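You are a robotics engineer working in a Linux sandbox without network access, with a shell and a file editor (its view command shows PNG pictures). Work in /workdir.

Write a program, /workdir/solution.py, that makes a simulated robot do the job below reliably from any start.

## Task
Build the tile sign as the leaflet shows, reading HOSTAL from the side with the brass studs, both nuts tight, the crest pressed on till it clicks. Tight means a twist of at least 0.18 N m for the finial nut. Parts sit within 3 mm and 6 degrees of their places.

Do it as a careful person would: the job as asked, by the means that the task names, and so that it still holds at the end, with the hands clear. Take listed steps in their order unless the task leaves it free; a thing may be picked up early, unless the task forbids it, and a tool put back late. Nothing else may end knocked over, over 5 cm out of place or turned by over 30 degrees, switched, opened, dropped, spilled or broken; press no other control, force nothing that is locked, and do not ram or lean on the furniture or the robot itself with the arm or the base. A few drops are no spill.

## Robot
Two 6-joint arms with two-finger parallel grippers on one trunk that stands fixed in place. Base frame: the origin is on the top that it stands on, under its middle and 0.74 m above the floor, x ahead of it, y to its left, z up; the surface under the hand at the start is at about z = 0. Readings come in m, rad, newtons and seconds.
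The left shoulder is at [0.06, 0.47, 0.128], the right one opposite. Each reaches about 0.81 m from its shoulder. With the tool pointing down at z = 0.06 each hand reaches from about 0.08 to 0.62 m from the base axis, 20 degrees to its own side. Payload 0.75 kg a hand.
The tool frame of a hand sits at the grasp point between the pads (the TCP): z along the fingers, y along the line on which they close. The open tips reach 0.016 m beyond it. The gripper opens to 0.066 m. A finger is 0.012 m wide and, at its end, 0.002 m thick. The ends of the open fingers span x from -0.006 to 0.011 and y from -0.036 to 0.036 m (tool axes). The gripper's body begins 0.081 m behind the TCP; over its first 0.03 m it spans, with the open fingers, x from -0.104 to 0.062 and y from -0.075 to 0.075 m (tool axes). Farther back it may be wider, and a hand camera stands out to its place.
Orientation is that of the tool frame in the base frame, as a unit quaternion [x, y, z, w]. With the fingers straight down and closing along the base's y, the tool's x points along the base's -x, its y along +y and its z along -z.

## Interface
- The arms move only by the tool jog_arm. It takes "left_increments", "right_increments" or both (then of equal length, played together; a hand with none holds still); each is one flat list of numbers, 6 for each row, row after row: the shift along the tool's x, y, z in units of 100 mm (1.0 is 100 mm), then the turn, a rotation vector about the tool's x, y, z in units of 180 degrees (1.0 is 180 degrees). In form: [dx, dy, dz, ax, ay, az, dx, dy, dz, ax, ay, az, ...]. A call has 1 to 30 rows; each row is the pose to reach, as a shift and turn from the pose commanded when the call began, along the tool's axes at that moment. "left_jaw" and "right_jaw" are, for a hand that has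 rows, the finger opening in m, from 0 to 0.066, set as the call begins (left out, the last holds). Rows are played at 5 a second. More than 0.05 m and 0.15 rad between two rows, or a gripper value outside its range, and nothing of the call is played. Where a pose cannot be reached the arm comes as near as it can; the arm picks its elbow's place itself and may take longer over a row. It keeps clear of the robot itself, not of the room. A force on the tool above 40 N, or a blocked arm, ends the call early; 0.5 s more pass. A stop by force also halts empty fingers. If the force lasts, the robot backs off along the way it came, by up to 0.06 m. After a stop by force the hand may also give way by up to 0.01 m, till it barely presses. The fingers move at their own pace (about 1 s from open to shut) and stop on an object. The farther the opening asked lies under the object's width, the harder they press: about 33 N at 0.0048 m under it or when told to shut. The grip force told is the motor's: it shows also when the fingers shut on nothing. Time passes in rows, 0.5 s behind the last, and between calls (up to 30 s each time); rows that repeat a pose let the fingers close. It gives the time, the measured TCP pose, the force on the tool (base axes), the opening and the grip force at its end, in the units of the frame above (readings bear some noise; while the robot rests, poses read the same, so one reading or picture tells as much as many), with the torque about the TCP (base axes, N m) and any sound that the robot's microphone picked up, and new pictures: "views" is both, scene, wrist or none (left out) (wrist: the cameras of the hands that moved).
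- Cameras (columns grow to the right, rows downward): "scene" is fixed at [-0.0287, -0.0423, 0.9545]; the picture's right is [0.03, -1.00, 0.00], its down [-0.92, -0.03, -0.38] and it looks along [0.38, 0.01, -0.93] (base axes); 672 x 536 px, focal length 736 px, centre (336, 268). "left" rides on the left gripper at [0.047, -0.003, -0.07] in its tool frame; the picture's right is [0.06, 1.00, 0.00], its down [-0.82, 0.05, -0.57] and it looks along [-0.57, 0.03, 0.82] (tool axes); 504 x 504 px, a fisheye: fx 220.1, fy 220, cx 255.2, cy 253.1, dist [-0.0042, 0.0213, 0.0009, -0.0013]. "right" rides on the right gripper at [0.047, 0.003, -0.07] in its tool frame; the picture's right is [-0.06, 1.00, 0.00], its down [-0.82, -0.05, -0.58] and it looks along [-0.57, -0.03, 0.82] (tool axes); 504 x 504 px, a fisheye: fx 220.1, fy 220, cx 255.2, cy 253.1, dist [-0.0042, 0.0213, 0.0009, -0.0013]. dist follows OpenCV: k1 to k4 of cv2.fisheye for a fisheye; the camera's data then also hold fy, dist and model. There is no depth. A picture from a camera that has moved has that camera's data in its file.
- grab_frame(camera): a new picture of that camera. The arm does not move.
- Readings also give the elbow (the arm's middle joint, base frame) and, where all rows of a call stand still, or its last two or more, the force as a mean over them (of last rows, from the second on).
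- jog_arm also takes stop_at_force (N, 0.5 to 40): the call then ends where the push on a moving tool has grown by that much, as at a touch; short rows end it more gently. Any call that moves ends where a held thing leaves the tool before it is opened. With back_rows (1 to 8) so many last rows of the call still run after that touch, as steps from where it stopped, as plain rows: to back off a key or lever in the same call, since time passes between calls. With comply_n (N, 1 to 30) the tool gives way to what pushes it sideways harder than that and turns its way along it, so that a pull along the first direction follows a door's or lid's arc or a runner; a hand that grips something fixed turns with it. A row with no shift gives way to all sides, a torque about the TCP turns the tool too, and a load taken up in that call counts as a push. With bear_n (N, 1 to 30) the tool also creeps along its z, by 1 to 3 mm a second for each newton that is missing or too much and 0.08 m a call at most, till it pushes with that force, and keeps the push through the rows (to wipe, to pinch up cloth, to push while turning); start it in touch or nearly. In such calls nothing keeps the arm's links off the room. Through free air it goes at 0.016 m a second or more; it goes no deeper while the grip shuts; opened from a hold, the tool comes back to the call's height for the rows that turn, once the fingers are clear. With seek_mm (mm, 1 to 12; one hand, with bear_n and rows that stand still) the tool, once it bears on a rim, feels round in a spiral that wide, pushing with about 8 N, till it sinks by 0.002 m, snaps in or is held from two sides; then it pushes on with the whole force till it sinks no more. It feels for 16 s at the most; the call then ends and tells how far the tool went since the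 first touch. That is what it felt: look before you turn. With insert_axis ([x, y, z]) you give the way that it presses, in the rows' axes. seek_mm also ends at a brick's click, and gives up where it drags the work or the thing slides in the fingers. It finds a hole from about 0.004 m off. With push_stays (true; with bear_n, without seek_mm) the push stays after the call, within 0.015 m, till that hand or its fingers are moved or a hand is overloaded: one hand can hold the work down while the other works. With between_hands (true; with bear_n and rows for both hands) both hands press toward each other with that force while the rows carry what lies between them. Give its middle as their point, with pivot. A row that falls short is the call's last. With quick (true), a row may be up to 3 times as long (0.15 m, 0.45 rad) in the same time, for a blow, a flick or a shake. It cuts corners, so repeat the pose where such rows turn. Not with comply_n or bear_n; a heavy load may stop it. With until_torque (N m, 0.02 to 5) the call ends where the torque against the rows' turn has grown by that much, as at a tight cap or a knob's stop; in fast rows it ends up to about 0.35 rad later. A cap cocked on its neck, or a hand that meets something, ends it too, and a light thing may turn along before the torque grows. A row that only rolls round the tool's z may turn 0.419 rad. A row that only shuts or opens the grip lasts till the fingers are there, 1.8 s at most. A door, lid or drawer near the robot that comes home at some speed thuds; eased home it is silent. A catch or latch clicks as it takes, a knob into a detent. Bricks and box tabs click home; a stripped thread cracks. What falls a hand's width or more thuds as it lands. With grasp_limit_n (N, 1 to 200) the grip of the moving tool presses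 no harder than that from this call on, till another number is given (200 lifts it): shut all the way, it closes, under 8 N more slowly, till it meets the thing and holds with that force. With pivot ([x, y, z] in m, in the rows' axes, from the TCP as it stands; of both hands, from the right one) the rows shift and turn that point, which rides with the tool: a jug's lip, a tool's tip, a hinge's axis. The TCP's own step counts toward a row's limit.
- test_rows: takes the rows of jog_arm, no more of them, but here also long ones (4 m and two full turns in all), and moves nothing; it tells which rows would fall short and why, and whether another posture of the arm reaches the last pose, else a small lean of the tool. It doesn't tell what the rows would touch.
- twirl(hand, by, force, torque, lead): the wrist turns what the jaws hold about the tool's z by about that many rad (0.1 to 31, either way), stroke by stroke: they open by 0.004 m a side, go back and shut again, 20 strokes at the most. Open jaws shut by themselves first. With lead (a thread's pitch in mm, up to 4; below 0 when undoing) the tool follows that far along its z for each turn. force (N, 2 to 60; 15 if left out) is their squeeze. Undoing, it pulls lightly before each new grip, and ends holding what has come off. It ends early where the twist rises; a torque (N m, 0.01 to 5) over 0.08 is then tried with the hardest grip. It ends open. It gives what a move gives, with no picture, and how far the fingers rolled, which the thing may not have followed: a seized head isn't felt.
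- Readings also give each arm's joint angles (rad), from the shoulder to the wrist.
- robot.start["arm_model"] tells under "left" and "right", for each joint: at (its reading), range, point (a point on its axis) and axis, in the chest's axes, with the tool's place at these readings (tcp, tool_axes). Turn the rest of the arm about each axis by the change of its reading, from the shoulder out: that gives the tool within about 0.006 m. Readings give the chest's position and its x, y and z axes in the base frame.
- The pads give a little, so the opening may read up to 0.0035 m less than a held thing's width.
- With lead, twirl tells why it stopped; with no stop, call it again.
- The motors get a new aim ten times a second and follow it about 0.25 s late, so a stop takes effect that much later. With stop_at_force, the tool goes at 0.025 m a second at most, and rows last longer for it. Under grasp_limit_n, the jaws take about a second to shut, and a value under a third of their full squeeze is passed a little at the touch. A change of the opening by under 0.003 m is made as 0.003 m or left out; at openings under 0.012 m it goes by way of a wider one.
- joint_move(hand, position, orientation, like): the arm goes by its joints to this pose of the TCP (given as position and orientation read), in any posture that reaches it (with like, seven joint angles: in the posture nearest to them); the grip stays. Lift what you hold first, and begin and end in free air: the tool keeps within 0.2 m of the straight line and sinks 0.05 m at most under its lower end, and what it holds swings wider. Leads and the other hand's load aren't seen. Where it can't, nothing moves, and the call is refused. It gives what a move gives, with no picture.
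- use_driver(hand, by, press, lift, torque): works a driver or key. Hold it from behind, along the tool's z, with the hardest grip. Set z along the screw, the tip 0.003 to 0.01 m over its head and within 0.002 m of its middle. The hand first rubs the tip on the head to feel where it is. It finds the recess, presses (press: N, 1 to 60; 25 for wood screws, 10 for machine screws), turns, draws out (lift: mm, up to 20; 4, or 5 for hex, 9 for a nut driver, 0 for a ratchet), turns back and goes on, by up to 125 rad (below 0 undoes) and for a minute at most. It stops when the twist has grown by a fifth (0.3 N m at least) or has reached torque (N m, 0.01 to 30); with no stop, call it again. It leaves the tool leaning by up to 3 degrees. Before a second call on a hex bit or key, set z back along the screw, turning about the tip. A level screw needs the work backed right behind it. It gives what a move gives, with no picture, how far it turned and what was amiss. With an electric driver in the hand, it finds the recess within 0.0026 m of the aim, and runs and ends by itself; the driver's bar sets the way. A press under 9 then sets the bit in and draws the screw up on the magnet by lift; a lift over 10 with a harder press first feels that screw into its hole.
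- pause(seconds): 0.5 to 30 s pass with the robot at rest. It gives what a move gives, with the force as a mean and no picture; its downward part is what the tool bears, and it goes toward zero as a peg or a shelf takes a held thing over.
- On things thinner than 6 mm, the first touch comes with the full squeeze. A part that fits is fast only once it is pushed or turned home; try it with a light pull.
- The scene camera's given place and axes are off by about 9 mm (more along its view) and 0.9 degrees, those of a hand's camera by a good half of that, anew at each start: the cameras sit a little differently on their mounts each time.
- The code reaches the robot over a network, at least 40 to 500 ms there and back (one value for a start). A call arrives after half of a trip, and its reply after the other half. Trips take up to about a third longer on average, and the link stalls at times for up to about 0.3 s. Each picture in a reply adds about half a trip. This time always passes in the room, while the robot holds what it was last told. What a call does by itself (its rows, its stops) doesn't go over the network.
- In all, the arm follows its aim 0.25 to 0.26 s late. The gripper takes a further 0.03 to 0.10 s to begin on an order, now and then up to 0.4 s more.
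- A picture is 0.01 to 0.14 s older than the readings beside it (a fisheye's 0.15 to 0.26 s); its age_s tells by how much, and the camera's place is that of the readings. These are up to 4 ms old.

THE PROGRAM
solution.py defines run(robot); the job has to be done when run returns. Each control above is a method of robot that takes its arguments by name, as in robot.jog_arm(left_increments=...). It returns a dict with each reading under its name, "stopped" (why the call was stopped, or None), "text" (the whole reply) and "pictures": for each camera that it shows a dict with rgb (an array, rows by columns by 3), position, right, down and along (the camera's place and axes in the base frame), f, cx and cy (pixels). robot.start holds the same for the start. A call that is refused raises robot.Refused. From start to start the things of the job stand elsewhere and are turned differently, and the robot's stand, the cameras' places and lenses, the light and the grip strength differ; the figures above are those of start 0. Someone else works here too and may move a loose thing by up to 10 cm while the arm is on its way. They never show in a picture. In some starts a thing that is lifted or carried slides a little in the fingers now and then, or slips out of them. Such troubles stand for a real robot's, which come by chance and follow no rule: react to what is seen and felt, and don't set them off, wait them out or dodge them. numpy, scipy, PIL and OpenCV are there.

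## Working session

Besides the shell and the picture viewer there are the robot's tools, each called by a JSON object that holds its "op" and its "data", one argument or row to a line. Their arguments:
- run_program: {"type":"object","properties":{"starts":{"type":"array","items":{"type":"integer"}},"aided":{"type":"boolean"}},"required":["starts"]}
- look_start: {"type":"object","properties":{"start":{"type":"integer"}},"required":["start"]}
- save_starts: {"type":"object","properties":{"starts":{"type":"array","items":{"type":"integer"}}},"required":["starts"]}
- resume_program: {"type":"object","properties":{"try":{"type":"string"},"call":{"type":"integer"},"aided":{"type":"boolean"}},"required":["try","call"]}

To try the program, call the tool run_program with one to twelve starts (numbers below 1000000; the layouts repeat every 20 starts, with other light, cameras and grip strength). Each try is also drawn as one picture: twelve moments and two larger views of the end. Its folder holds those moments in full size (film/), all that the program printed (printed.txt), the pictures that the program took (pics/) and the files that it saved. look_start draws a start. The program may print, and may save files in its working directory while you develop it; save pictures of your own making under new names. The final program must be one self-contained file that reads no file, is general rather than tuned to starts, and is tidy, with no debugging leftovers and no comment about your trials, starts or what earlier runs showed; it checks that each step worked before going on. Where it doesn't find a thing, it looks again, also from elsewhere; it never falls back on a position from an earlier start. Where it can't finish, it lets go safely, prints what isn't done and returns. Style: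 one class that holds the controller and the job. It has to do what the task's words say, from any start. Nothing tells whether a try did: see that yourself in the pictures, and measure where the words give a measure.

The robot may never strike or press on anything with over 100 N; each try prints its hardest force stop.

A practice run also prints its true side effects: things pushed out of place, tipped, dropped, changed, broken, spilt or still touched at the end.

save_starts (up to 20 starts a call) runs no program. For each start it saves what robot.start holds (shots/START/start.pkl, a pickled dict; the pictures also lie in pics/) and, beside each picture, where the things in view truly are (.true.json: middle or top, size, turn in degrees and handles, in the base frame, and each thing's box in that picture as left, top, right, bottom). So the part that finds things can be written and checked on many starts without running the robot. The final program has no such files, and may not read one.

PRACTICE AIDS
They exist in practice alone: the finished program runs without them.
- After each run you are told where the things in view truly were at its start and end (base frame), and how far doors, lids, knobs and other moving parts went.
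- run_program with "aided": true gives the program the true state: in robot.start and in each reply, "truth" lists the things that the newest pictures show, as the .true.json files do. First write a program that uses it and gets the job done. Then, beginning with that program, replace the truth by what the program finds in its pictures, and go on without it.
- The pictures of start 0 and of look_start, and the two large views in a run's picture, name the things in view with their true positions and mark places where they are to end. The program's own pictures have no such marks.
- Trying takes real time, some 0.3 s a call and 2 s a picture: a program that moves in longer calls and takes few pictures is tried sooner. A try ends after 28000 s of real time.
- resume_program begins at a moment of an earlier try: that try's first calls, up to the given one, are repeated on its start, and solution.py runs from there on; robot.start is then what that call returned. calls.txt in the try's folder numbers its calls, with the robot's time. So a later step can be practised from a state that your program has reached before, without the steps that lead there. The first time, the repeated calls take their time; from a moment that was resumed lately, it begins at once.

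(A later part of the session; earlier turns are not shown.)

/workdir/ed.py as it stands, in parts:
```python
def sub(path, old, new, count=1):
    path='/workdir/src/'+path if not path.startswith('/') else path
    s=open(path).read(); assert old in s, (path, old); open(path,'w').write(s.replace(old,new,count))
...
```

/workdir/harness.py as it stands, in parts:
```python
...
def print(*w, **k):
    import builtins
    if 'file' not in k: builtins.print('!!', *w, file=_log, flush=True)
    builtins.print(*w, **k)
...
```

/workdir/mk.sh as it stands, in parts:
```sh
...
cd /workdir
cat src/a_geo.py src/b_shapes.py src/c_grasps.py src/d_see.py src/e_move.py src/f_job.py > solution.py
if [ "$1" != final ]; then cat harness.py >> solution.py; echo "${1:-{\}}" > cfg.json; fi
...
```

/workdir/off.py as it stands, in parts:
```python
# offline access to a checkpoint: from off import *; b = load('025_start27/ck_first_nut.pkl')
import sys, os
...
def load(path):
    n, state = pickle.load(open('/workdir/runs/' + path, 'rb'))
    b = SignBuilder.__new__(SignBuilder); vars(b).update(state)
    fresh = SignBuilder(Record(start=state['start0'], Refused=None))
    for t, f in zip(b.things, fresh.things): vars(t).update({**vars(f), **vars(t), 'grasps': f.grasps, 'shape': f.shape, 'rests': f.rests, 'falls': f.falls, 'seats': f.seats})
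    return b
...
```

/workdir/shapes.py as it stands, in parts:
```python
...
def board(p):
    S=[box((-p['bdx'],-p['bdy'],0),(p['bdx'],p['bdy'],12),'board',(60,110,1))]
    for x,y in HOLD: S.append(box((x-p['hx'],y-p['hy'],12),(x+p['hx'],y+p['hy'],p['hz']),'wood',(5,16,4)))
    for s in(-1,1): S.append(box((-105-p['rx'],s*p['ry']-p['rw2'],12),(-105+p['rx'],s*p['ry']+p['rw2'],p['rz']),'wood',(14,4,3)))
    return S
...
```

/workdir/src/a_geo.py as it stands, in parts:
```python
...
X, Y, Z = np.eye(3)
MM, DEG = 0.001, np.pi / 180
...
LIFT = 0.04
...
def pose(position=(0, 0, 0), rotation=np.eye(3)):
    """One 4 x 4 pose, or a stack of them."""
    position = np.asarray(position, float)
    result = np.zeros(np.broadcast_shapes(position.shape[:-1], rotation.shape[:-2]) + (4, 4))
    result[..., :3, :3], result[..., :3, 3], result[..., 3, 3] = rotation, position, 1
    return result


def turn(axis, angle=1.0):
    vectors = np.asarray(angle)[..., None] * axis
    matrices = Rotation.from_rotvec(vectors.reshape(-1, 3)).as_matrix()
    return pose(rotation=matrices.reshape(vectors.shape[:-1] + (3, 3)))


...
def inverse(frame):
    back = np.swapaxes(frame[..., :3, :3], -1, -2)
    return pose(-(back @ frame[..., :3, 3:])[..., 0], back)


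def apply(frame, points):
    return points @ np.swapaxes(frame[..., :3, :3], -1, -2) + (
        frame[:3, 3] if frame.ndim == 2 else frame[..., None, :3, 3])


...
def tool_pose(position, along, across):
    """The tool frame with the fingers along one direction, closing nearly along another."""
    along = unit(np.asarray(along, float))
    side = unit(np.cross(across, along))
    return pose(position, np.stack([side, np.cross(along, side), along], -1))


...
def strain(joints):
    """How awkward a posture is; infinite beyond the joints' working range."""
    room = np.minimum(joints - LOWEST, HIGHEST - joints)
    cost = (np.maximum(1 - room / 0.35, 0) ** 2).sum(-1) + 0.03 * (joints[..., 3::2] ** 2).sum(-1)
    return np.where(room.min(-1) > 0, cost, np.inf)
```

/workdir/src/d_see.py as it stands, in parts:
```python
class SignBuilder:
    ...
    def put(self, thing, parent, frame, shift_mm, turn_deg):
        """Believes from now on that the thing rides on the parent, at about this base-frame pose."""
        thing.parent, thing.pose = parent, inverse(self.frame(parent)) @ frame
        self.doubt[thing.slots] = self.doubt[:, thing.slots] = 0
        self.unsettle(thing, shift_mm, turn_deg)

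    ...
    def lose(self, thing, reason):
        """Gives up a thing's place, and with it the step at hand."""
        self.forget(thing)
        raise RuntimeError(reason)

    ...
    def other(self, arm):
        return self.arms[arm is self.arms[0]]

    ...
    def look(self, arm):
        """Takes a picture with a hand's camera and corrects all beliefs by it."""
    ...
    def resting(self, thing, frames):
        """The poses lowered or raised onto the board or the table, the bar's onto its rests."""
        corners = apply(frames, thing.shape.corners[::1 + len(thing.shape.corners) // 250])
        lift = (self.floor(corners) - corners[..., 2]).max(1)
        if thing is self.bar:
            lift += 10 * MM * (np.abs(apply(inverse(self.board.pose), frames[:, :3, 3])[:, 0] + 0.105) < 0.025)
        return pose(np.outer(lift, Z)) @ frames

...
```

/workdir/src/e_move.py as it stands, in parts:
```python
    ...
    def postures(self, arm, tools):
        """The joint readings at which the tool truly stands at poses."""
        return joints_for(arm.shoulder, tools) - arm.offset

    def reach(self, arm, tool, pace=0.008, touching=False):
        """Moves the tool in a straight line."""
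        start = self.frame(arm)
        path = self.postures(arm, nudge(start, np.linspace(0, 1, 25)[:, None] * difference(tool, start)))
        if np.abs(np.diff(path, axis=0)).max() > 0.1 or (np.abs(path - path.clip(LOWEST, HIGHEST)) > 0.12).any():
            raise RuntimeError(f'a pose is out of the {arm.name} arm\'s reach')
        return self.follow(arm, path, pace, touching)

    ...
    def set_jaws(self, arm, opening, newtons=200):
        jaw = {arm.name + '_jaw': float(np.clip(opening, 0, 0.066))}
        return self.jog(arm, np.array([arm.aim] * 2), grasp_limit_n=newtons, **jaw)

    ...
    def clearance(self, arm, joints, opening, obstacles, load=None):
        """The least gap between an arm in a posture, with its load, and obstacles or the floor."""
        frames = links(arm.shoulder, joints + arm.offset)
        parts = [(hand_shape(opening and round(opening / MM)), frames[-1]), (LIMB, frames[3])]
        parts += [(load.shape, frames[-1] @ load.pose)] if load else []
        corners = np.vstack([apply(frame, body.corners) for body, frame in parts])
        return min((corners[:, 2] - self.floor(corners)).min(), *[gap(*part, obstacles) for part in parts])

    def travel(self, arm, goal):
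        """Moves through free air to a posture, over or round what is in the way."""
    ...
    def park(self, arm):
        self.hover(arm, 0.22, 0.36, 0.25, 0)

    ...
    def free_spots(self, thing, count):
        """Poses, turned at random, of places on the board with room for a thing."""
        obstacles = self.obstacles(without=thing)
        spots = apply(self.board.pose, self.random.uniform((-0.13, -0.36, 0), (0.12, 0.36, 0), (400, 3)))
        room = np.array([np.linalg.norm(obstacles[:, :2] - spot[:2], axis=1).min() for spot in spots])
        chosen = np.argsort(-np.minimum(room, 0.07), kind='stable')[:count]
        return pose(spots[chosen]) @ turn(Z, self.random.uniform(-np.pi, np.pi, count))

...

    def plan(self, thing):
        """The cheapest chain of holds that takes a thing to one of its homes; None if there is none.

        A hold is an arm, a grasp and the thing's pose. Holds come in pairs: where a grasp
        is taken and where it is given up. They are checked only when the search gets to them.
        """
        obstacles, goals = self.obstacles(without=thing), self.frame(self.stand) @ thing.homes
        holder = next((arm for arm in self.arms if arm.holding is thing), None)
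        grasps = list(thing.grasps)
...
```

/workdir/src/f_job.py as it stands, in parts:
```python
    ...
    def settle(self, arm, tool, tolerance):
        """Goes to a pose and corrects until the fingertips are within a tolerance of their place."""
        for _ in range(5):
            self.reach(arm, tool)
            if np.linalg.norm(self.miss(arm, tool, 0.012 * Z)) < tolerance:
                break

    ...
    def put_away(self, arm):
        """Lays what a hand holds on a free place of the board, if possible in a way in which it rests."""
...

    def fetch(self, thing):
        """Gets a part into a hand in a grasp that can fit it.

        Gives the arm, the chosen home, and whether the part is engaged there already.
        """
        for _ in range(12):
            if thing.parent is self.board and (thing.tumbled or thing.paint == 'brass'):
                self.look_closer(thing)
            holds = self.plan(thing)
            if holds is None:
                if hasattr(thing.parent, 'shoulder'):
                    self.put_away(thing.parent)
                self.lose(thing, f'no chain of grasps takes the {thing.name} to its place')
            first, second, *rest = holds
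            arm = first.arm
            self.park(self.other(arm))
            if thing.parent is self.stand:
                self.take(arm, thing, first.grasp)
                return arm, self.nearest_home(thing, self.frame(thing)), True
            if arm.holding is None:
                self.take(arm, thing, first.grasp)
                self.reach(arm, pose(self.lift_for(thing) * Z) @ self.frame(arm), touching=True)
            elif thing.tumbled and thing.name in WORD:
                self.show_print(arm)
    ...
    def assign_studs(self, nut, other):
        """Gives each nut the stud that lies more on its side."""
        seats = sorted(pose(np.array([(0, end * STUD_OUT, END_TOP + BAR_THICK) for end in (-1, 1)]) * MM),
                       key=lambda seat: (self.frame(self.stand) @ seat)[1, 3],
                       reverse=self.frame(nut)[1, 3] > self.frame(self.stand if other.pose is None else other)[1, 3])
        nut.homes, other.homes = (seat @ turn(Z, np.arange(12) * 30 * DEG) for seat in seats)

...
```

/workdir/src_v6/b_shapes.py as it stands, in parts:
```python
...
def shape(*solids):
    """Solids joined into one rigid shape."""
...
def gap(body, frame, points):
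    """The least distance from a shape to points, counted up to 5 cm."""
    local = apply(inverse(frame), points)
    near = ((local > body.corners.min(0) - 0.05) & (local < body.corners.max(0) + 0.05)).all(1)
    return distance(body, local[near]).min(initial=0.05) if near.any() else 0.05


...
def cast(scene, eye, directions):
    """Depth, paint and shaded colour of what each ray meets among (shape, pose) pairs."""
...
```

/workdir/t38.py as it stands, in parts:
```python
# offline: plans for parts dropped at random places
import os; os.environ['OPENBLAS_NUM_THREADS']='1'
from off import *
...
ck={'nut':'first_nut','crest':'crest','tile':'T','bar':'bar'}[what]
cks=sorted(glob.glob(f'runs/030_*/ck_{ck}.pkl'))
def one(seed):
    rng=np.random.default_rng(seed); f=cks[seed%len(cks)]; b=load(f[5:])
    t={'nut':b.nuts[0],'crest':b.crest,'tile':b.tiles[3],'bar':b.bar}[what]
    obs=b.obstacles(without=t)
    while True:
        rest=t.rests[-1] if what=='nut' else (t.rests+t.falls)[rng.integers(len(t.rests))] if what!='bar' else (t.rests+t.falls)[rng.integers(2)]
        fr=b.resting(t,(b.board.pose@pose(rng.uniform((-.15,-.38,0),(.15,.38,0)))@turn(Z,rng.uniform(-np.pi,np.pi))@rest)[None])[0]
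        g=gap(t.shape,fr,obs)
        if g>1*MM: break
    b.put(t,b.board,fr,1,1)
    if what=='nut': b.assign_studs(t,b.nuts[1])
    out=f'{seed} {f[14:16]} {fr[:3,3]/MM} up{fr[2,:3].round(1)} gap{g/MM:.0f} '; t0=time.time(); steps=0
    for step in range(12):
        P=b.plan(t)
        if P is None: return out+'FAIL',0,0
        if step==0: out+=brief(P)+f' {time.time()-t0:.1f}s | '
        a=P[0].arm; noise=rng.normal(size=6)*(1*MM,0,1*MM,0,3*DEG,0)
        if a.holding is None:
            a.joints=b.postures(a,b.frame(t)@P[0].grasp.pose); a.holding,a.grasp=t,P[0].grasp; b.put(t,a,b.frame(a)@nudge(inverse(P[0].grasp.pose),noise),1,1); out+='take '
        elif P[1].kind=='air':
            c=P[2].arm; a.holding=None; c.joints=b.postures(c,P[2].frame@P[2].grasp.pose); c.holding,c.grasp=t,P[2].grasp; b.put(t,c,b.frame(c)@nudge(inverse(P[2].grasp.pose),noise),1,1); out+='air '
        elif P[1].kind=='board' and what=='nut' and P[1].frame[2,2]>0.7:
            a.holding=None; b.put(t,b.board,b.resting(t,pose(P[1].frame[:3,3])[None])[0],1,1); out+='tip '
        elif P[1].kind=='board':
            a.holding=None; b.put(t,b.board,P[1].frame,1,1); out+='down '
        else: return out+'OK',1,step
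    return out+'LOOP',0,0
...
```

{"op": "run_program", "data": {
  "starts": [300,301,302,303,304,305,306,307,308,309,310,311]
}}

```text
start 300: the program ran to its end; ended at 1291 s after 676 calls; force stops 0; side effects: none; picture: runs/042_start300/film.png
truly, at the start (base frame, m): sign stand middle [0.356, -0.013, 0.067], turned -90.0 degrees; blue letter tile middle [0.355, 0.327, 0.05], turned -90.0 degrees; yellow letter tile middle [0.407, -0.268, 0.05], turned -90.0 degrees; green letter tile middle [0.357, -0.353, 0.05], turned -90.0 degrees; orange letter tile middle [0.305, 0.242, 0.05], turned -90.0 degrees; red letter tile middle [0.405, 0.242, 0.05], turned -90.0 degrees; purple letter tile middle [0.307, -0.268, 0.05], turned -90.0 degrees; top bar middle [0.246, -0.014, 0.032], turned -90.0 degrees; finial nut middle [0.479, -0.019, 0.027], turned 121.0 degrees; finial nut middle [0.253, -0.341, 0.027], turned 8.0 degrees; flower crest middle [0.452, 0.074, 0.022], turned -149.0 degrees; beige work board middle [0.351, -0.013, 0.013], turned -90.0 degrees; tile sign leaflet middle [0.642, -0.049, 0.133], turned -88.0 degrees
truly, at the end (base frame, m): sign stand middle [0.356, -0.013, 0.067], turned -90.0 degrees; blue letter tile middle [0.355, 0.126, 0.066], turned -89.0 degrees; yellow letter tile middle [0.356, 0.072, 0.066], turned -90.0 degrees; green letter tile middle [0.356, 0.016, 0.066], turned -90.0 degrees; orange letter tile middle [0.356, -0.04, 0.066], turned -89.0 degrees; red letter tile middle [0.357, -0.097, 0.066], turned -90.0 degrees; purple letter tile middle [0.357, -0.153, 0.066], turned -90.0 degrees; top bar middle [0.357, -0.012, 0.114], turned 90.0 degrees; finial nut middle [0.355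, 0.164, 0.125], turned 40.0 degrees; finial nut middle [0.357, -0.19, 0.125], turned -23.0 degrees; flower crest middle [0.357, -0.012, 0.145], turned 90.0 degrees; beige work board middle [0.351, -0.013, 0.013], turned -90.0 degrees
The sign is built.

start 301: the program ran to its end; ended at 1089 s after 632 calls; force stops 0; side effects: none; picture: runs/042_start301/film.png
truly, at the start (base frame, m): sign stand middle [0.366, -0.089, 0.067], turned -89.0 degrees; blue letter tile middle [0.362, 0.251, 0.05], turned -89.0 degrees; yellow letter tile middle [0.42, -0.343, 0.05], turned -89.0 degrees; green letter tile middle [0.371, -0.429, 0.05], turned -89.0 degrees; orange letter tile middle [0.313, 0.165, 0.05], turned -89.0 degrees; red letter tile middle [0.413, 0.167, 0.05], turned -89.0 degrees; purple letter tile middle [0.32, -0.345, 0.05], turned -89.0 degrees; top bar middle [0.256, -0.09, 0.032], turned -89.0 degrees; finial nut middle [0.314, 0.286, 0.027], turned 119.0 degrees; finial nut middle [0.451, -0.049, 0.027], turned -59.0 degrees; flower crest middle [0.481, -0.369, 0.022], turned 172.0 degrees; beige work board middle [0.361, -0.089, 0.013], turned -89.0 degrees; tile sign leaflet middle [0.64, -0.1, 0.133], turned -90.0 degrees
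truly, at the end (base frame, m): sign stand middle [0.366, -0.089, 0.067], turned -89.0 degrees; blue letter tile middle [0.365, 0.051, 0.066], turned -89.0 degrees; yellow letter tile middle [0.365, -0.005, 0.066], turned -88.0 degrees; green letter tile middle [0.366, -0.061, 0.066], turned -88.0 degrees; orange letter tile middle [0.367, -0.117, 0.066], turned -90.0 degrees; red letter tile middle [0.367, -0.173, 0.066], turned -89.0 degrees; purple letter tile middle [0.368, -0.229, 0.066], turned -89.0 degrees; top bar middle [0.366, -0.089, 0.114], turned -90.0 degrees; finial nut middle [0.364, 0.088, 0.125], turned 72.0 degrees; finial nut middle [0.368, -0.266, 0.125], turned -107.0 degrees; flower crest middle [0.366, -0.089, 0.145], turned 91.0 degrees; beige work board middle [0.361, -0.089, 0.013], turned -89.0 degrees
The sign is built.

start 302: the program ran to its end; ended at 1055 s after 617 calls; force stops 0; side effects: none; picture: runs/042_start302/film.png
truly, at the start (base frame, m): sign stand middle [0.342, 0.027, 0.067], turned -93.0 degrees; blue letter tile middle [0.357, 0.366, 0.05], turned -93.0 degrees; yellow letter tile middle [0.381, -0.23, 0.05], turned -93.0 degrees; green letter tile middle [0.327, -0.313, 0.05], turned -93.0 degrees; orange letter tile middle [0.303, 0.284, 0.05], turned -93.0 degrees; red letter tile middle [0.403, 0.279, 0.05], turned -93.0 degrees; purple letter tile middle [0.281, -0.226, 0.05], turned -93.0 degrees; top bar middle [0.232, 0.032, 0.032], turned -93.0 degrees; finial nut middle [0.283, 0.209, 0.027], turned 3.0 degrees; finial nut middle [0.317, -0.256, 0.027], turned -60.0 degrees; flower crest middle [0.448, -0.162, 0.022], turned 63.0 degrees; beige work board middle [0.337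, 0.027, 0.013], turned -93.0 degrees; tile sign leaflet middle [0.644, 0.066, 0.133], turned -89.0 degrees
truly, at the end (base frame, m): sign stand middle [0.342, 0.027, 0.067], turned -93.0 degrees; blue letter tile middle [0.348, 0.166, 0.066], turned -93.0 degrees; yellow letter tile middle [0.346, 0.111, 0.066], turned -92.0 degrees; green letter tile middle [0.344, 0.055, 0.066], turned -93.0 degrees; orange letter tile middle [0.341, -0.002, 0.066], turned -93.0 degrees; red letter tile middle [0.339, -0.057, 0.066], turned -93.0 degrees; purple letter tile middle [0.335, -0.113, 0.066], turned -93.0 degrees; top bar middle [0.341, 0.026, 0.114], turned -93.0 degrees; finial nut middle [0.35, 0.204, 0.125], turned -22.0 degrees; finial nut middle [0.334, -0.15, 0.125], turned -66.0 degrees; flower crest middle [0.341, 0.026, 0.145], turned 87.0 degrees; beige work board middle [0.337, 0.027, 0.013], turned -93.0 degrees
The sign is built.

start 303: the program ran to its end; ended at 1144 s after 624 calls; force stops 0; side effects: none; picture: runs/042_start303/film.png
truly, at the start (base frame, m): sign stand middle [0.365, -0.065, 0.067], turned -91.0 degrees; blue letter tile middle [0.372, 0.275, 0.05], turned -91.0 degrees; yellow letter tile middle [0.409, -0.321, 0.05], turned -91.0 degrees; green letter tile middle [0.357, -0.404, 0.05], turned -91.0 degrees; orange letter tile middle [0.321, 0.192, 0.05], turned -91.0 degrees; red letter tile middle [0.421, 0.189, 0.05], turned -91.0 degrees; purple letter tile middle [0.309, -0.318, 0.05], turned -91.0 degrees; top bar middle [0.255, -0.062, 0.032], turned -91.0 degrees; finial nut middle [0.284, 0.227, 0.027], turned -81.0 degrees; finial nut middle [0.495, -0.152, 0.027], turned -36.0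 degrees; flower crest middle [0.446, 0.035, 0.022], turned -37.0 degrees; beige work board middle [0.36, -0.064, 0.013], turned -91.0 degrees; tile sign leaflet middle [0.64, -0.1, 0.133], turned -90.0 degrees
truly, at the end (base frame, m): sign stand middle [0.365, -0.064, 0.067], turned -91.0 degrees; blue letter tile middle [0.368, 0.076, 0.066], turned -91.0 degrees; yellow letter tile middle [0.367, 0.019, 0.066], turned -91.0 degrees; green letter tile middle [0.366, -0.036, 0.066], turned -92.0 degrees; orange letter tile middle [0.364, -0.092, 0.066], turned -92.0 degrees; red letter tile middle [0.363, -0.148, 0.066], turned -91.0 degrees; purple letter tile middle [0.362, -0.204, 0.066], turned -92.0 degrees; top bar middle [0.364, -0.064, 0.114], turned -91.0 degrees; finial nut middle [0.369, 0.113, 0.125], turned -109.0 degrees; finial nut middle [0.361, -0.241, 0.125], turned -62.0 degrees; flower crest middle [0.364, -0.064, 0.145], turned 89.0 degrees; beige work board middle [0.36, -0.064, 0.013], turned -91.0 degrees
The sign is built.

start 304: the program ran to its end; ended at 599 s after 310 calls; force stops 0; side effects: none; picture: runs/042_start304/film.png
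truly, at the start (base frame, m): sign stand middle [0.363, -0.129, 0.067], turned -91.0 degrees; blue letter tile middle [0.371, 0.211, 0.05], turned -91.0 degrees; yellow letter tile middle [0.407, -0.386, 0.05], turned -91.0 degrees; green letter tile middle [0.355, -0.469, 0.05], turned -91.0 degrees; orange letter tile middle [0.319, 0.127, 0.05], turned -91.0 degrees; red letter tile middle [0.419, 0.124, 0.05], turned -91.0 degrees; purple letter tile middle [0.307, -0.383, 0.05], turned -91.0 degrees; top bar middle [0.253, -0.127, 0.032], turned -91.0 degrees; finial nut middle [0.369, 0.328, 0.011], turned 111.0 degrees; finial nut middle [0.256, -0.434, 0.027], turned -104.0 degrees; flower crest middle [0.46, -0.345, 0.022], turned -27.0 degrees; beige work board middle [0.358, -0.129, 0.013], turned -91.0 degrees; tile sign leaflet middle [0.647, -0.077, 0.133], turned -91.0 degrees
truly, at the end (base frame, m): sign stand middle [0.363, -0.129, 0.067], turned -91.0 degrees; blue letter tile middle [0.338, 0.035, 0.032], turned 180.0 degrees; yellow letter tile middle [0.407, -0.386, 0.05], turned -91.0 degrees; green letter tile middle [0.355, -0.469, 0.05], turned -91.0 degrees; orange letter tile middle [0.319, 0.127, 0.05], turned -91.0 degrees; red letter tile middle [0.419, 0.124, 0.05], turned -91.0 degrees; purple letter tile middle [0.307, -0.383, 0.05], turned -91.0 degrees; top bar middle [0.253, -0.127, 0.032], turned -91.0 degrees; finial nut middle [0.369, 0.328, 0.011], turned 111.0 degrees; finial nut middle [0.256, -0.434, 0.027], turned -104.0 degrees; flower crest middle [0.46, -0.345, 0.022], turned -27.0 degrees; beige work board middle [0.358, -0.129, 0.013], turned -91.0 degrees
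H: the H slipped out of the fingers
H: no chain of grasps takes the H to its place
H: no chain of grasps takes the H to its place
H: no chain of grasps takes the H to its place
H: no chain of grasps takes the H to its place
H: no chain of grasps takes the H to its place
H: no chain of grasps takes the H to its place
H: no chain of grasps takes the H to its place
H: no chain of grasps takes the H to its place
Stopped, as the H could not be fitted. Not fitted: H, O, S, T, A, L, bar, first nut, second nut, crest.

start 305: the program ran to its end; ended at 1445 s after 749 calls; force stops 0; side effects: none; picture: runs/042_start305/film.png
truly, at the start (base frame, m): sign stand middle [0.329, 0.081, 0.067], turned -93.0 degrees; blue letter tile middle [0.349, 0.421, 0.05], turned -93.0 degrees; yellow letter tile middle [0.363, -0.176, 0.05], turned -93.0 degrees; green letter tile middle [0.308, -0.258, 0.05], turned -93.0 degrees; orange letter tile middle [0.294, 0.339, 0.05], turned -93.0 degrees; red letter tile middle [0.394, 0.333, 0.05], turned -93.0 degrees; purple letter tile middle [0.263, -0.17, 0.05], turned -93.0 degrees; top bar middle [0.219, 0.088, 0.032], turned -93.0 degrees; finial nut middle [0.473, 0.295, 0.027], turned -91.0 degrees; finial nut middle [0.413, -0.18, 0.027], turned -142.0 degrees; flower crest middle [0.406, 0.109, 0.022], turned -102.0 degrees; beige work board middle [0.324, 0.082, 0.013], turned -93.0 degrees; tile sign leaflet middle [0.636, 0.116, 0.133], turned -88.0 degrees
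truly, at the end (base frame, m): sign stand middle [0.328, 0.081, 0.067], turned -94.0 degrees; blue letter tile middle [0.338, 0.22, 0.066], turned -94.0 degrees; yellow letter tile middle [0.334, 0.165, 0.066], turned -94.0 degrees; green letter tile middle [0.33, 0.109, 0.066], turned -94.0 degrees; orange letter tile middle [0.327, 0.053, 0.066], turned -94.0 degrees; red letter tile middle [0.323, -0.003, 0.066], turned -93.0 degrees; purple letter tile middle [0.32, -0.058, 0.066], turned -93.0 degrees; top bar middle [0.328, 0.081, 0.114], turned -94.0 degrees; finial nut middle [0.339, 0.257, 0.125], turned -125.0 degrees; finial nut middle [0.317, -0.096, 0.125], turned -157.0 degrees; flower crest middle [0.328, 0.081, 0.145], turned 89.0 degrees; beige work board middle [0.324, 0.082, 0.013], turned -93.0 degrees
first nut: the first nut is not where it was seen
second nut: the fingers slid off the second nut
The sign is built.

start 306: the program ran to its end; ended at 1432 s after 850 calls; force stops 0; side effects: none; picture: runs/042_start306/film.png
truly, at the start (base frame, m): sign stand middle [0.335, 0.052, 0.067], turned 97.0 degrees; blue letter tile middle [0.336, 0.385, 0.05], turned -88.0 degrees; yellow letter tile middle [0.41, -0.208, 0.05], turned -88.0 degrees; green letter tile middle [0.363, -0.295, 0.05], turned -88.0 degrees; orange letter tile middle [0.29, 0.298, 0.05], turned -88.0 degrees; red letter tile middle [0.39, 0.302, 0.05], turned -88.0 degrees; purple letter tile middle [0.31, -0.212, 0.05], turned -88.0 degrees; top bar middle [0.24, 0.041, 0.032], turned -88.0 degrees; finial nut middle [0.19, 0.263, 0.027], turned 170.0 degrees; finial nut middle [0.375, -0.182, 0.027], turned 86.0 degrees; flower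 crest middle [0.468, 0.127, 0.022], turned 74.0 degrees; beige work board middle [0.345, 0.045, 0.013], turned -88.0 degrees; tile sign leaflet middle [0.647, 0.013, 0.133], turned -90.0 degrees
truly, at the end (base frame, m): sign stand middle [0.335, 0.052, 0.067], turned 97.0 degrees; blue letter tile middle [0.353, -0.088, 0.066], turned 97.0 degrees; yellow letter tile middle [0.346, -0.031, 0.066], turned 97.0 degrees; green letter tile middle [0.339, 0.024, 0.066], turned 98.0 degrees; orange letter tile middle [0.331, 0.079, 0.066], turned 99.0 degrees; red letter tile middle [0.324, 0.135, 0.066], turned 97.0 degrees; purple letter tile middle [0.317, 0.19, 0.066], turned 98.0 degrees; top bar middle [0.334, 0.051, 0.114], turned -83.0 degrees; finial nut middle [0.312, 0.228, 0.125], turned 171.0 degrees; finial nut middle [0.357, -0.124, 0.125], turned 6.0 degrees; flower crest middle [0.334, 0.051, 0.145], turned 97.0 degrees; beige work board middle [0.345, 0.045, 0.013], turned -88.0 degrees
first nut: the first nut slipped out of the fingers
The sign is built.

start 307: the program ran to its end; ended at 1413 s after 686 calls; force stops 0; side effects: none; picture: runs/042_start307/film.png
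truly, at the start (base frame, m): sign stand middle [0.363, -0.035, 0.067], turned -91.0 degrees; blue letter tile middle [0.367, 0.305, 0.05], turned -91.0 degrees; yellow letter tile middle [0.41, -0.291, 0.05], turned -91.0 degrees; green letter tile middle [0.36, -0.375, 0.05], turned -91.0 degrees; orange letter tile middle [0.316, 0.22, 0.05], turned -91.0 degrees; red letter tile middle [0.416, 0.219, 0.05], turned -91.0 degrees; purple letter tile middle [0.31, -0.29, 0.05], turned -91.0 degrees; top bar middle [0.253, -0.034, 0.032], turned -91.0 degrees; finial nut middle [0.227, 0.237, 0.027], turned -49.0 degrees; finial nut middle [0.478, 0.053, 0.027], turned 67.0 degrees; flower crest middle [0.507, -0.29, 0.021], turned 101.0 degrees; beige work board middle [0.358, -0.035, 0.013], turned -91.0 degrees; tile sign leaflet middle [0.64, 0.0, 0.133], turned -90.0 degrees
truly, at the end (base frame, m): sign stand middle [0.363, -0.035, 0.067], turned -91.0 degrees; blue letter tile middle [0.365, 0.105, 0.066], turned -90.0 degrees; yellow letter tile middle [0.364, 0.049, 0.066], turned -91.0 degrees; green letter tile middle [0.363, -0.006, 0.066], turned -92.0 degrees; orange letter tile middle [0.363, -0.063, 0.066], turned -91.0 degrees; red letter tile middle [0.363, -0.118, 0.066], turned -91.0 degrees; purple letter tile middle [0.362, -0.175, 0.066], turned -92.0 degrees; top bar middle [0.364, -0.035, 0.114], turned -91.0 degrees; finial nut middle [0.365, 0.142, 0.125], turned -66.0 degrees; finial nut middle [0.361, -0.212, 0.125], turned 110.0 degrees; flower crest middle [0.364, -0.035, 0.145], turned 88.0 degrees; beige work board middle [0.358, -0.035, 0.013], turned -91.0 degrees
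second nut: the second nut slipped out of the fingers
The sign is built.

start 308: the program ran to its end; ended at 1175 s after 640 calls; force stops 0; side effects: none; picture: runs/042_start308/film.png
truly, at the start (base frame, m): sign stand middle [0.371, -0.1, 0.067], turned -90.0 degrees; blue letter tile middle [0.368, 0.24, 0.05], turned -90.0 degrees; yellow letter tile middle [0.423, -0.354, 0.05], turned -90.0 degrees; green letter tile middle [0.374, -0.44, 0.05], turned -90.0 degrees; orange letter tile middle [0.319, 0.155, 0.05], turned -90.0 degrees; red letter tile middle [0.419, 0.156, 0.05], turned -90.0 degrees; purple letter tile middle [0.323, -0.355, 0.05], turned -90.0 degrees; top bar middle [0.261, -0.101, 0.032], turned -90.0 degrees; finial nut middle [0.247, 0.225, 0.027], turned 9.0 degrees; finial nut middle [0.268, -0.406, 0.027], turned -119.0 degrees; flower crest middle [0.495, -0.186, 0.022], turned 100.0 degrees; beige work board middle [0.366, -0.1, 0.013], turned -90.0 degrees; tile sign leaflet middle [0.645, 0.033, 0.133], turned -89.0 degrees
truly, at the end (base frame, m): sign stand middle [0.371, -0.1, 0.067], turned -90.0 degrees; blue letter tile middle [0.37, 0.041, 0.066], turned -89.0 degrees; yellow letter tile middle [0.37, -0.015, 0.066], turned -90.0 degrees; green letter tile middle [0.371, -0.071, 0.066], turned -90.0 degrees; orange letter tile middle [0.371, -0.127, 0.066], turned -90.0 degrees; red letter tile middle [0.371, -0.183, 0.066], turned -90.0 degrees; purple letter tile middle [0.372, -0.24, 0.066], turned -90.0 degrees; top bar middle [0.371, -0.1, 0.114], turned -90.0 degrees; finial nut middle [0.369, 0.077, 0.125], turned -33.0 degrees; finial nut middle [0.372, -0.277, 0.125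], turned -106.0 degrees; flower crest middle [0.371, -0.1, 0.145], turned 89.0 degrees; beige work board middle [0.366, -0.1, 0.013], turned -90.0 degrees
The sign is built.

start 309: the program ran to its end; ended at 1099 s after 649 calls; force stops 0; side effects: none; picture: runs/042_start309/film.png
truly, at the start (base frame, m): sign stand middle [0.346, 0.034, 0.067], turned -89.0 degrees; blue letter tile middle [0.338, 0.374, 0.05], turned -89.0 degrees; yellow letter tile middle [0.402, -0.22, 0.05], turned -89.0 degrees; green letter tile middle [0.354, -0.306, 0.05], turned -89.0 degrees; orange letter tile middle [0.29, 0.288, 0.05], turned -89.0 degrees; red letter tile middle [0.39, 0.29, 0.05], turned -89.0 degrees; purple letter tile middle [0.302, -0.222, 0.05], turned -89.0 degrees; top bar middle [0.236, 0.032, 0.032], turned -89.0 degrees; finial nut middle [0.422, 0.066, 0.027], turned 76.0 degrees; finial nut middle [0.251, -0.33, 0.027], turned 71.0 degrees; flower crest middle [0.446, -0.315, 0.022], turned -172.0 degrees; beige work board middle [0.341, 0.034, 0.013], turned -89.0 degrees; tile sign leaflet middle [0.638, 0.016, 0.133], turned -91.0 degrees
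truly, at the end (base frame, m): sign stand middle [0.347, 0.034, 0.067], turned -89.0 degrees; blue letter tile middle [0.344, 0.174, 0.066], turned -88.0 degrees; yellow letter tile middle [0.345, 0.119, 0.066], turned -89.0 degrees; green letter tile middle [0.346, 0.062, 0.066], turned -89.0 degrees; orange letter tile middle [0.347, 0.005, 0.066], turned -89.0 degrees; red letter tile middle [0.348, -0.051, 0.066], turned -89.0 degrees; purple letter tile middle [0.35, -0.105, 0.066], turned -89.0 degrees; top bar middle [0.346, 0.035, 0.114], turned -89.0 degrees; finial nut middle [0.343, 0.211, 0.125], turned -167.0 degrees; finial nut middle [0.35, -0.143, 0.125], turned 73.0 degrees; flower crest middle [0.346, 0.035, 0.145], turned 91.0 degrees; beige work board middle [0.341, 0.034, 0.013], turned -89.0 degrees
The sign is built.

start 310: the program ran to its end; ended at 1403 s after 783 calls; force stops 0; side effects: none; picture: runs/042_start310/film.png
truly, at the start (base frame, m): sign stand middle [0.345, 0.081, 0.067], turned -91.0 degrees; blue letter tile middle [0.35, 0.421, 0.05], turned -91.0 degrees; yellow letter tile middle [0.392, -0.174, 0.05], turned -91.0 degrees; green letter tile middle [0.341, -0.259, 0.05], turned -91.0 degrees; orange letter tile middle [0.299, 0.337, 0.05], turned -91.0 degrees; red letter tile middle [0.399, 0.336, 0.05], turned -91.0 degrees; purple letter tile middle [0.292, -0.173, 0.05], turned -91.0 degrees; top bar middle [0.235, 0.083, 0.032], turned -91.0 degrees; finial nut middle [0.422, 0.087, 0.027], turned 177.0 degrees; finial nut middle [0.203, -0.18, 0.027], turned 113.0 degrees; flower crest middle [0.434, -0.125, 0.022], turned -117.0 degrees; beige work board middle [0.34, 0.082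, 0.013], turned -91.0 degrees; tile sign leaflet middle [0.635, 0.018, 0.133], turned -91.0 degrees
truly, at the end (base frame, m): sign stand middle [0.345, 0.081, 0.067], turned -91.0 degrees; blue letter tile middle [0.348, 0.221, 0.066], turned -91.0 degrees; yellow letter tile middle [0.347, 0.166, 0.066], turned -90.0 degrees; green letter tile middle [0.346, 0.11, 0.066], turned -90.0 degrees; orange letter tile middle [0.345, 0.053, 0.066], turned -91.0 degrees; red letter tile middle [0.344, -0.003, 0.066], turned -91.0 degrees; purple letter tile middle [0.343, -0.059, 0.066], turned -91.0 degrees; top bar middle [0.345, 0.081, 0.114], turned -91.0 degrees; finial nut middle [0.348, 0.258, 0.125], turned -36.0 degrees; finial nut middle [0.343, -0.096, 0.125], turned 77.0 degrees; flower crest middle [0.345, 0.081, 0.145], turned 89.0 degrees; beige work board middle [0.34, 0.081, 0.013], turned -91.0 degrees
bar: the bar slipped out of the fingers
crest: the crest would not go in
The sign is built.

start 311: the program ran to its end; ended at 1230 s after 641 calls; force stops 0; side effects: none; picture: runs/042_start311/film.png
truly, at the start (base frame, m): sign stand middle [0.417, -0.025, 0.067], turned -85.0 degrees; blue letter tile middle [0.366, 0.327, 0.05], turned -90.0 degrees; yellow letter tile middle [0.415, -0.268, 0.05], turned -90.0 degrees; green letter tile middle [0.365, -0.353, 0.05], turned -90.0 degrees; orange letter tile middle [0.316, 0.242, 0.05], turned -90.0 degrees; red letter tile middle [0.416, 0.242, 0.05], turned -90.0 degrees; purple letter tile middle [0.315, -0.268, 0.05], turned -90.0 degrees; top bar middle [0.255, -0.013, 0.032], turned -90.0 degrees; finial nut middle [0.372, 0.387, 0.027], turned 18.0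 degrees; finial nut middle [0.208, -0.109, 0.027], turned -18.0 degrees; flower crest middle [0.288, -0.362, 0.022], turned 137.0 degrees; beige work board middle [0.36, -0.013, 0.013], turned -90.0 degrees; tile sign leaflet middle [0.64, 0.0, 0.133], turned -90.0 degrees
truly, at the end (base frame, m): sign stand middle [0.417, -0.025, 0.067], turned -85.0 degrees; blue letter tile middle [0.405, 0.115, 0.066], turned -84.0 degrees; yellow letter tile middle [0.41, 0.06, 0.066], turned -85.0 degrees; green letter tile middle [0.415, 0.003, 0.066], turned -85.0 degrees; orange letter tile middle [0.42, -0.053, 0.066], turned -85.0 degrees; red letter tile middle [0.425, -0.108, 0.066], turned -85.0 degrees; purple letter tile middle [0.43, -0.164, 0.066], turned -85.0 degrees; top bar middle [0.418, -0.025, 0.114], turned -85.0 degrees; finial nut middle [0.402, 0.151, 0.125], turned -43.0 degrees; finial nut middle [0.433, -0.201, 0.125], turned -39.0 degrees; flower crest middle [0.418, -0.025, 0.145], turned 95.0 degrees
The sign is built.
```

View /workdir/runs/042_start304/film.png

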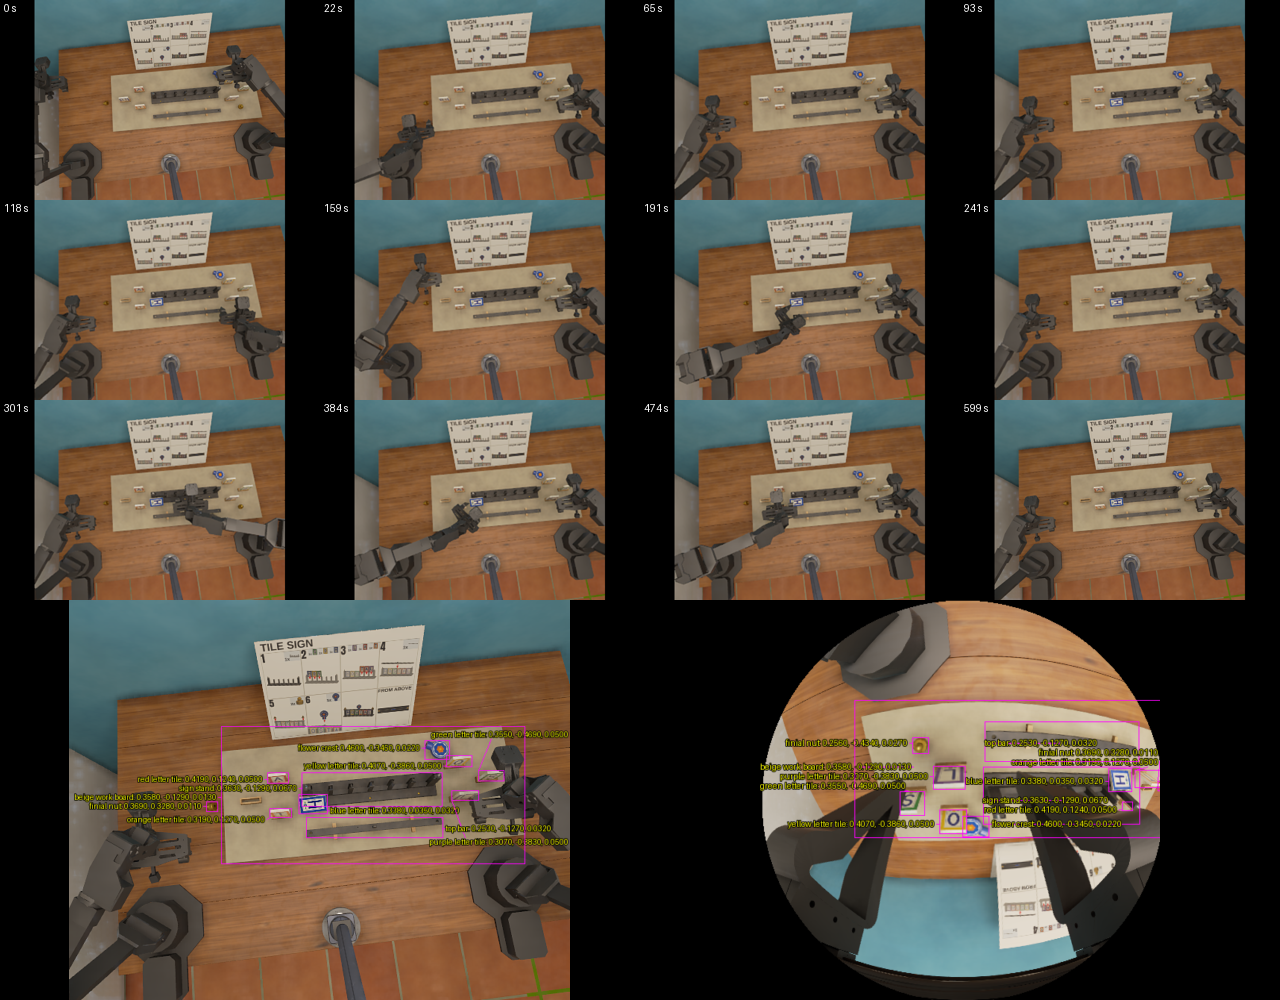

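```bash
cd /workdir && cp solution.py final_042.py; ls runs/042_start304/ runs/042_start304/pics | head -30; ls runs/042_start304/pics | wc -l; sed -n 1,75p runs/042_start304/calls.txt | cut -c1-150
```

```text
runs/042_start304/:
calls.txt
film
film.png
pics
printed.txt
solution.py

runs/042_start304/pics:
000_left.json
000_left.png
000_right.json
000_right.png
000_scene.json
000_scene.png
003_left.json
003_left.png
007_right.json
007_right.png
008_left.json
008_left.png
009_right.json
009_right.png
011_left.json
011_left.png
014_right.json
014_right.png
016_left.json
016_left.png
019_left.json
246
1 1.6 s joint_move
2 4.0 s jog_arm
3 4.2 s grab_frame
4 5.4 s joint_move
5 7.1 s jog_arm
6 7.3 s grab_frame
7 8.1 s grab_frame
8 8.5 s grab_frame
9 9.9 s jog_arm
10 10.1 s grab_frame
11 11.6 s jog_arm
12 11.8 s grab_frame
13 14.5 s jog_arm
14 14.8 s grab_frame
15 17.1 s jog_arm
16 17.3 s grab_frame
17 19.7 s jog_arm
18 19.9 s grab_frame
19 22.4 s jog_arm
20 22.6 s grab_frame
21 25.4 s jog_arm
22 28.0 s jog_arm
23 28.2 s grab_frame
24 30.5 s jog_arm
25 30.8 s grab_frame
26 33.1 s jog_arm
27 33.3 s grab_frame
28 35.9 s jog_arm
29 36.1 s grab_frame
30 38.8 s jog_arm
31 64.8 s jog_arm
32 68.8 s jog_arm
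33 69.0 s grab_frame
34 71.3 s jog_arm
35 71.5 s grab_frame
36 73.2 s jog_arm
37 74.3 s jog_arm
38 75.5 s jog_arm
39 77.0 s jog_arm
40 79.3 s jog_arm
41 84.2 s jog_arm
42 85.2 s joint_move
43 86.1 s joint_move
44 88.1 s jog_arm
45 89.2 s jog_arm
46 93.2 s jog_arm
47 93.4 s grab_frame
48 93.8 s grab_frame
49 96.7 s jog_arm
50 96.9 s grab_frame
51 99.3 s jog_arm
52 99.5 s grab_frame
53 101.9 s jog_arm
54 102.1 s grab_frame
55 104.7 s jog_arm
56 104.9 s grab_frame
57 107.7 s jog_arm
58 110.3 s jog_arm
59 110.5 s grab_frame
60 112.9 s jog_arm
61 113.1 s grab_frame
62 115.5 s jog_arm
63 115.8 s grab_frame
64 118.3 s jog_arm
65 118.5 s grab_frame
66 121.5 s jog_arm
67 133.7 s jog_arm
68 133.9 s grab_frame
69 136.5 s jog_arm
70 136.7 s grab_frame
71 141.5 s jog_arm
72 141.7 s grab_frame
73 143.7 s joint_move
74 144.6 s joint_move
75 145.7 s jog_arm
```

```bash
cd /workdir && cat > /tmp/e.py <<'EOF'
from ed import *
sub('e_move.py', '''    def plan(self, thing):''', '''    def wipes(self, thing):
        """Ways to draw a lying thing to freer places by a fingertip on its middle: arm, tool poses, end pose."""
        frame, obstacles = self.frame(thing), self.obstacles(without=thing)
        above = apply(frame, thing.shape.skin[:, :3].mean(0)) + 0.1 * Z
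        touch = above - cast([(thing.shape, frame)], above, -Z[None])[0] * Z
        tight = min(gap(thing.shape, frame, obstacles), 4 * MM) - 2 * MM
        for spot in self.free_spots(thing, 400)[:, :3, 3]:
            way = np.linspace(touch, spot + np.ptp(thing.shape.corners, axis=0).min() * Z, 10) - touch
            frames = pose(way * (1, 1, 0)) @ frame
            if 0.035 < np.linalg.norm(way[-1, :2]) < 0.16 and all(
                    gap(thing.shape, each, obstacles) > tight for each in frames):
                along, across = self.random.normal(size=(2, 150, 3))
                tools = tool_pose(touch, 0.3 * along * (1, 1, 0) - Z, across) @ pose((-3 * MM, 0, -0.016))
                tools = pose(np.vstack([LIFT * Z, way, way[-1] + LIFT * Z])) @ tools[:, None]
                joints = np.array([self.postures(arm, tools) for arm in self.arms])
                costs = strain(joints).max(2) + 6 * tools[:, 0, 2, 2] + np.ptp(joints, axis=2).max(2)
                for side, k in zip(*np.unravel_index(np.argsort(costs, None)[:40], costs.shape)):
                    if costs[side, k] < np.inf and all(
                            self.clearance(self.arms[side], each, 0, obstacles) > 3 * MM for each in joints[side, k]):
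                        yield self.arms[side], tools[k], self.resting(thing, frames)[-1]
                        break

    def plan(self, thing):''')
sub('f_job.py', '''    def fetch(self, thing):''', '''    def draw_clear(self, thing):
        """Draws a thing that lies too tightly for a grasp to a place from where it can be taken, if there is one."""
        for arm, (over, start, *_, end, away), frame in list(itertools.islice(self.wipes(thing), 6)):
            believed, thing.pose = thing.pose, inverse(self.frame(thing.parent)) @ frame
            holds, thing.pose = self.plan(thing), believed
            if holds:
                self.park(self.other(arm))
                self.set_jaws(arm, 0)
                self.travel(arm, self.postures(arm, over))
                self.look(arm)
                self.settle(arm, pose(8 * MM * Z) @ start, 3 * MM)
                for tool in (pose(-6 * MM * Z) @ start, pose(-6 * MM * Z) @ end, away):
                    self.reach(arm, tool, 0.005, touching=True)
                return

    def fetch(self, thing):''')
sub('f_job.py', '''                    self.put_away(thing.parent)
                self.lose(thing, f'no chain of grasps takes the {thing.name} to its place')
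''', '''                    self.put_away(thing.parent)
                elif thing.tumbled and thing.parent is self.board:
                    self.draw_clear(thing)
                self.lose(thing, f'no chain of grasps led from where the {thing.name} was to its place')
''')
EOF
PYTHONPATH=. python /tmp/e.py; cat > t50.py <<'EOF'
# offline: wipes for dropped parts with no plan
import os; os.environ['OPENBLAS_NUM_THREADS']='1'
from off import *
from multiprocessing import Pool
what=sys.argv[1]; N=int(sys.argv[2])
ck={'nut':'first_nut','crest':'crest','tile':'T','bar':'bar'}[what]
cks=sorted(glob.glob(f'runs/030_*/ck_{ck}.pkl'))
def one(seed):
    rng=np.random.default_rng(seed); f=cks[seed%len(cks)]; b=load(f[5:])
    t={'nut':b.nuts[0],'crest':b.crest,'tile':b.tiles[3],'bar':b.bar}[what]
    obs=b.obstacles(without=t)
    while True:
        rest=t.rests[-1] if what=='nut' else (t.rests+t.falls)[rng.integers(len(t.rests))] if what!='bar' else (t.rests+t.falls)[rng.integers(2)]
        fr=b.resting(t,(b.board.pose@pose(rng.uniform((-.18,-.42,0),(.18,.42,0)))@turn(Z,rng.uniform(-np.pi,np.pi))@rest)[None])[0]
        g=gap(t.shape,fr,obs)
        if 0<g<15*MM or (g>0 and seed%3==0): break
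    b.put(t,b.board,fr,1,1)
    if what=='nut': b.assign_studs(t,b.nuts[1])
    out=f'{seed} {f[14:16]} {fr[:3,3]/MM} up{fr[2,:3].round(1)} gap{g/MM:.0f} '; t0=time.time()
    if b.plan(t): return out,1
    for n,(arm,tools,frame) in enumerate(list(itertools.islice(b.wipes(t),6))):
        b.put(t,b.board,frame,1,1)
        if b.plan(t): return out+f'wipe{n} {arm.name} by{(frame-fr)[:3,3]/MM} tilt{np.degrees(np.arccos(-tools[0,2,2])):.0f} {time.time()-t0:.0f}s',2
    return out+f'FAIL {locals().get("n")} {time.time()-t0:.0f}s',0
with Pool(2) as p: R=p.map(one,range(N),1)
for r in R:
    if r[1]!=1: print(r[0])
print(np.bincount([r[1] for r in R]))
EOF
time python t50.py tile 40
```

```text
8 50 [511.158 -67.792  16.537] up[ 1. -0.  0.] gap0 FAIL None 2s
14 67 [289.821 -60.665  16.074] up[ 1. -0. -0.] gap1 FAIL None 3s
25 56 [294.282 -68.097  16.267] up[-1.  0. -0.] gap2 FAIL None 8s
26 57 [ 256.217 -204.857   16.314] up[-1.  0.  0.] gap2 FAIL None 4s
30 67 [529.818 -84.386  16.266] up[1. 0. 0.] gap2 FAIL None 1s
33 56 [310.963 228.753  16.221] up[-1. -0.  0.] gap2 FAIL None 2s
36 62 [271.671 -42.563  16.598] up[-1.  0.  0.] gap1 FAIL None 4s
37 65 [258.347  89.664  16.115] up[ 1.  0. -0.] gap2 FAIL None 3s
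[ 8 32]
real	0m38.902s
user	1m14.077s
sys	0m1.113s
```

```bash
cd /workdir && cat > t51.py <<'EOF'
# top views of the failing cases
from off import *
what=sys.argv[1]; seeds=list(map(int,sys.argv[2:]))
ck={'nut':'first_nut','crest':'crest','tile':'T','bar':'bar'}[what]
cks=sorted(glob.glob(f'runs/030_*/ck_{ck}.pkl')); ims=[]
for seed in seeds:
    rng=np.random.default_rng(seed); f=cks[seed%len(cks)]; b=load(f[5:])
    t={'nut':b.nuts[0],'crest':b.crest,'tile':b.tiles[3],'bar':b.bar}[what]
    obs=b.obstacles(without=t)
    while True:
        rest=t.rests[-1] if what=='nut' else (t.rests+t.falls)[rng.integers(len(t.rests))] if what!='bar' else (t.rests+t.falls)[rng.integers(2)]
        fr=b.resting(t,(b.board.pose@pose(rng.uniform((-.18,-.42,0),(.18,.42,0)))@turn(Z,rng.uniform(-np.pi,np.pi))@rest)[None])[0]
        g=gap(t.shape,fr,obs)
        if 0<g<15*MM or (g>0 and seed%3==0): break
    im=np.full((300,450,3),255,np.uint8); px=lambda P:np.column_stack([225-P[:,1]*500,340-P[:,0]*500]).astype(int)
    o=obs[np.argsort(obs[:,2])]
    for p,z in zip(px(o),o[:,2]): cv2.circle(im,p.tolist(),1,(int(np.clip(220-z*1800,0,255)),)*3,-1)
    for p in px(apply(fr,t.shape.points)): cv2.circle(im,p.tolist(),1,(0,0,255),-1)
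    cv2.polylines(im,[px(apply(b.board.pose,np.array([(-.165,-.42,0),(.165,-.42,0),(.165,.42,0),(-.165,.42,0)])))],True,(0,160,0))
    cv2.putText(im,str(seed),(5,20),0,.6,(255,0,0)); ims.append(im)
while len(ims)%3: ims.append(ims[0]*0)
cv2.imwrite('v/a.jpg',np.vstack([np.hstack(ims[i:i+3]) for i in range(0,len(ims),3)]))
EOF
python t51.py tile 8 14 25 26 30 33 36 37
```

```text
(no output)
```

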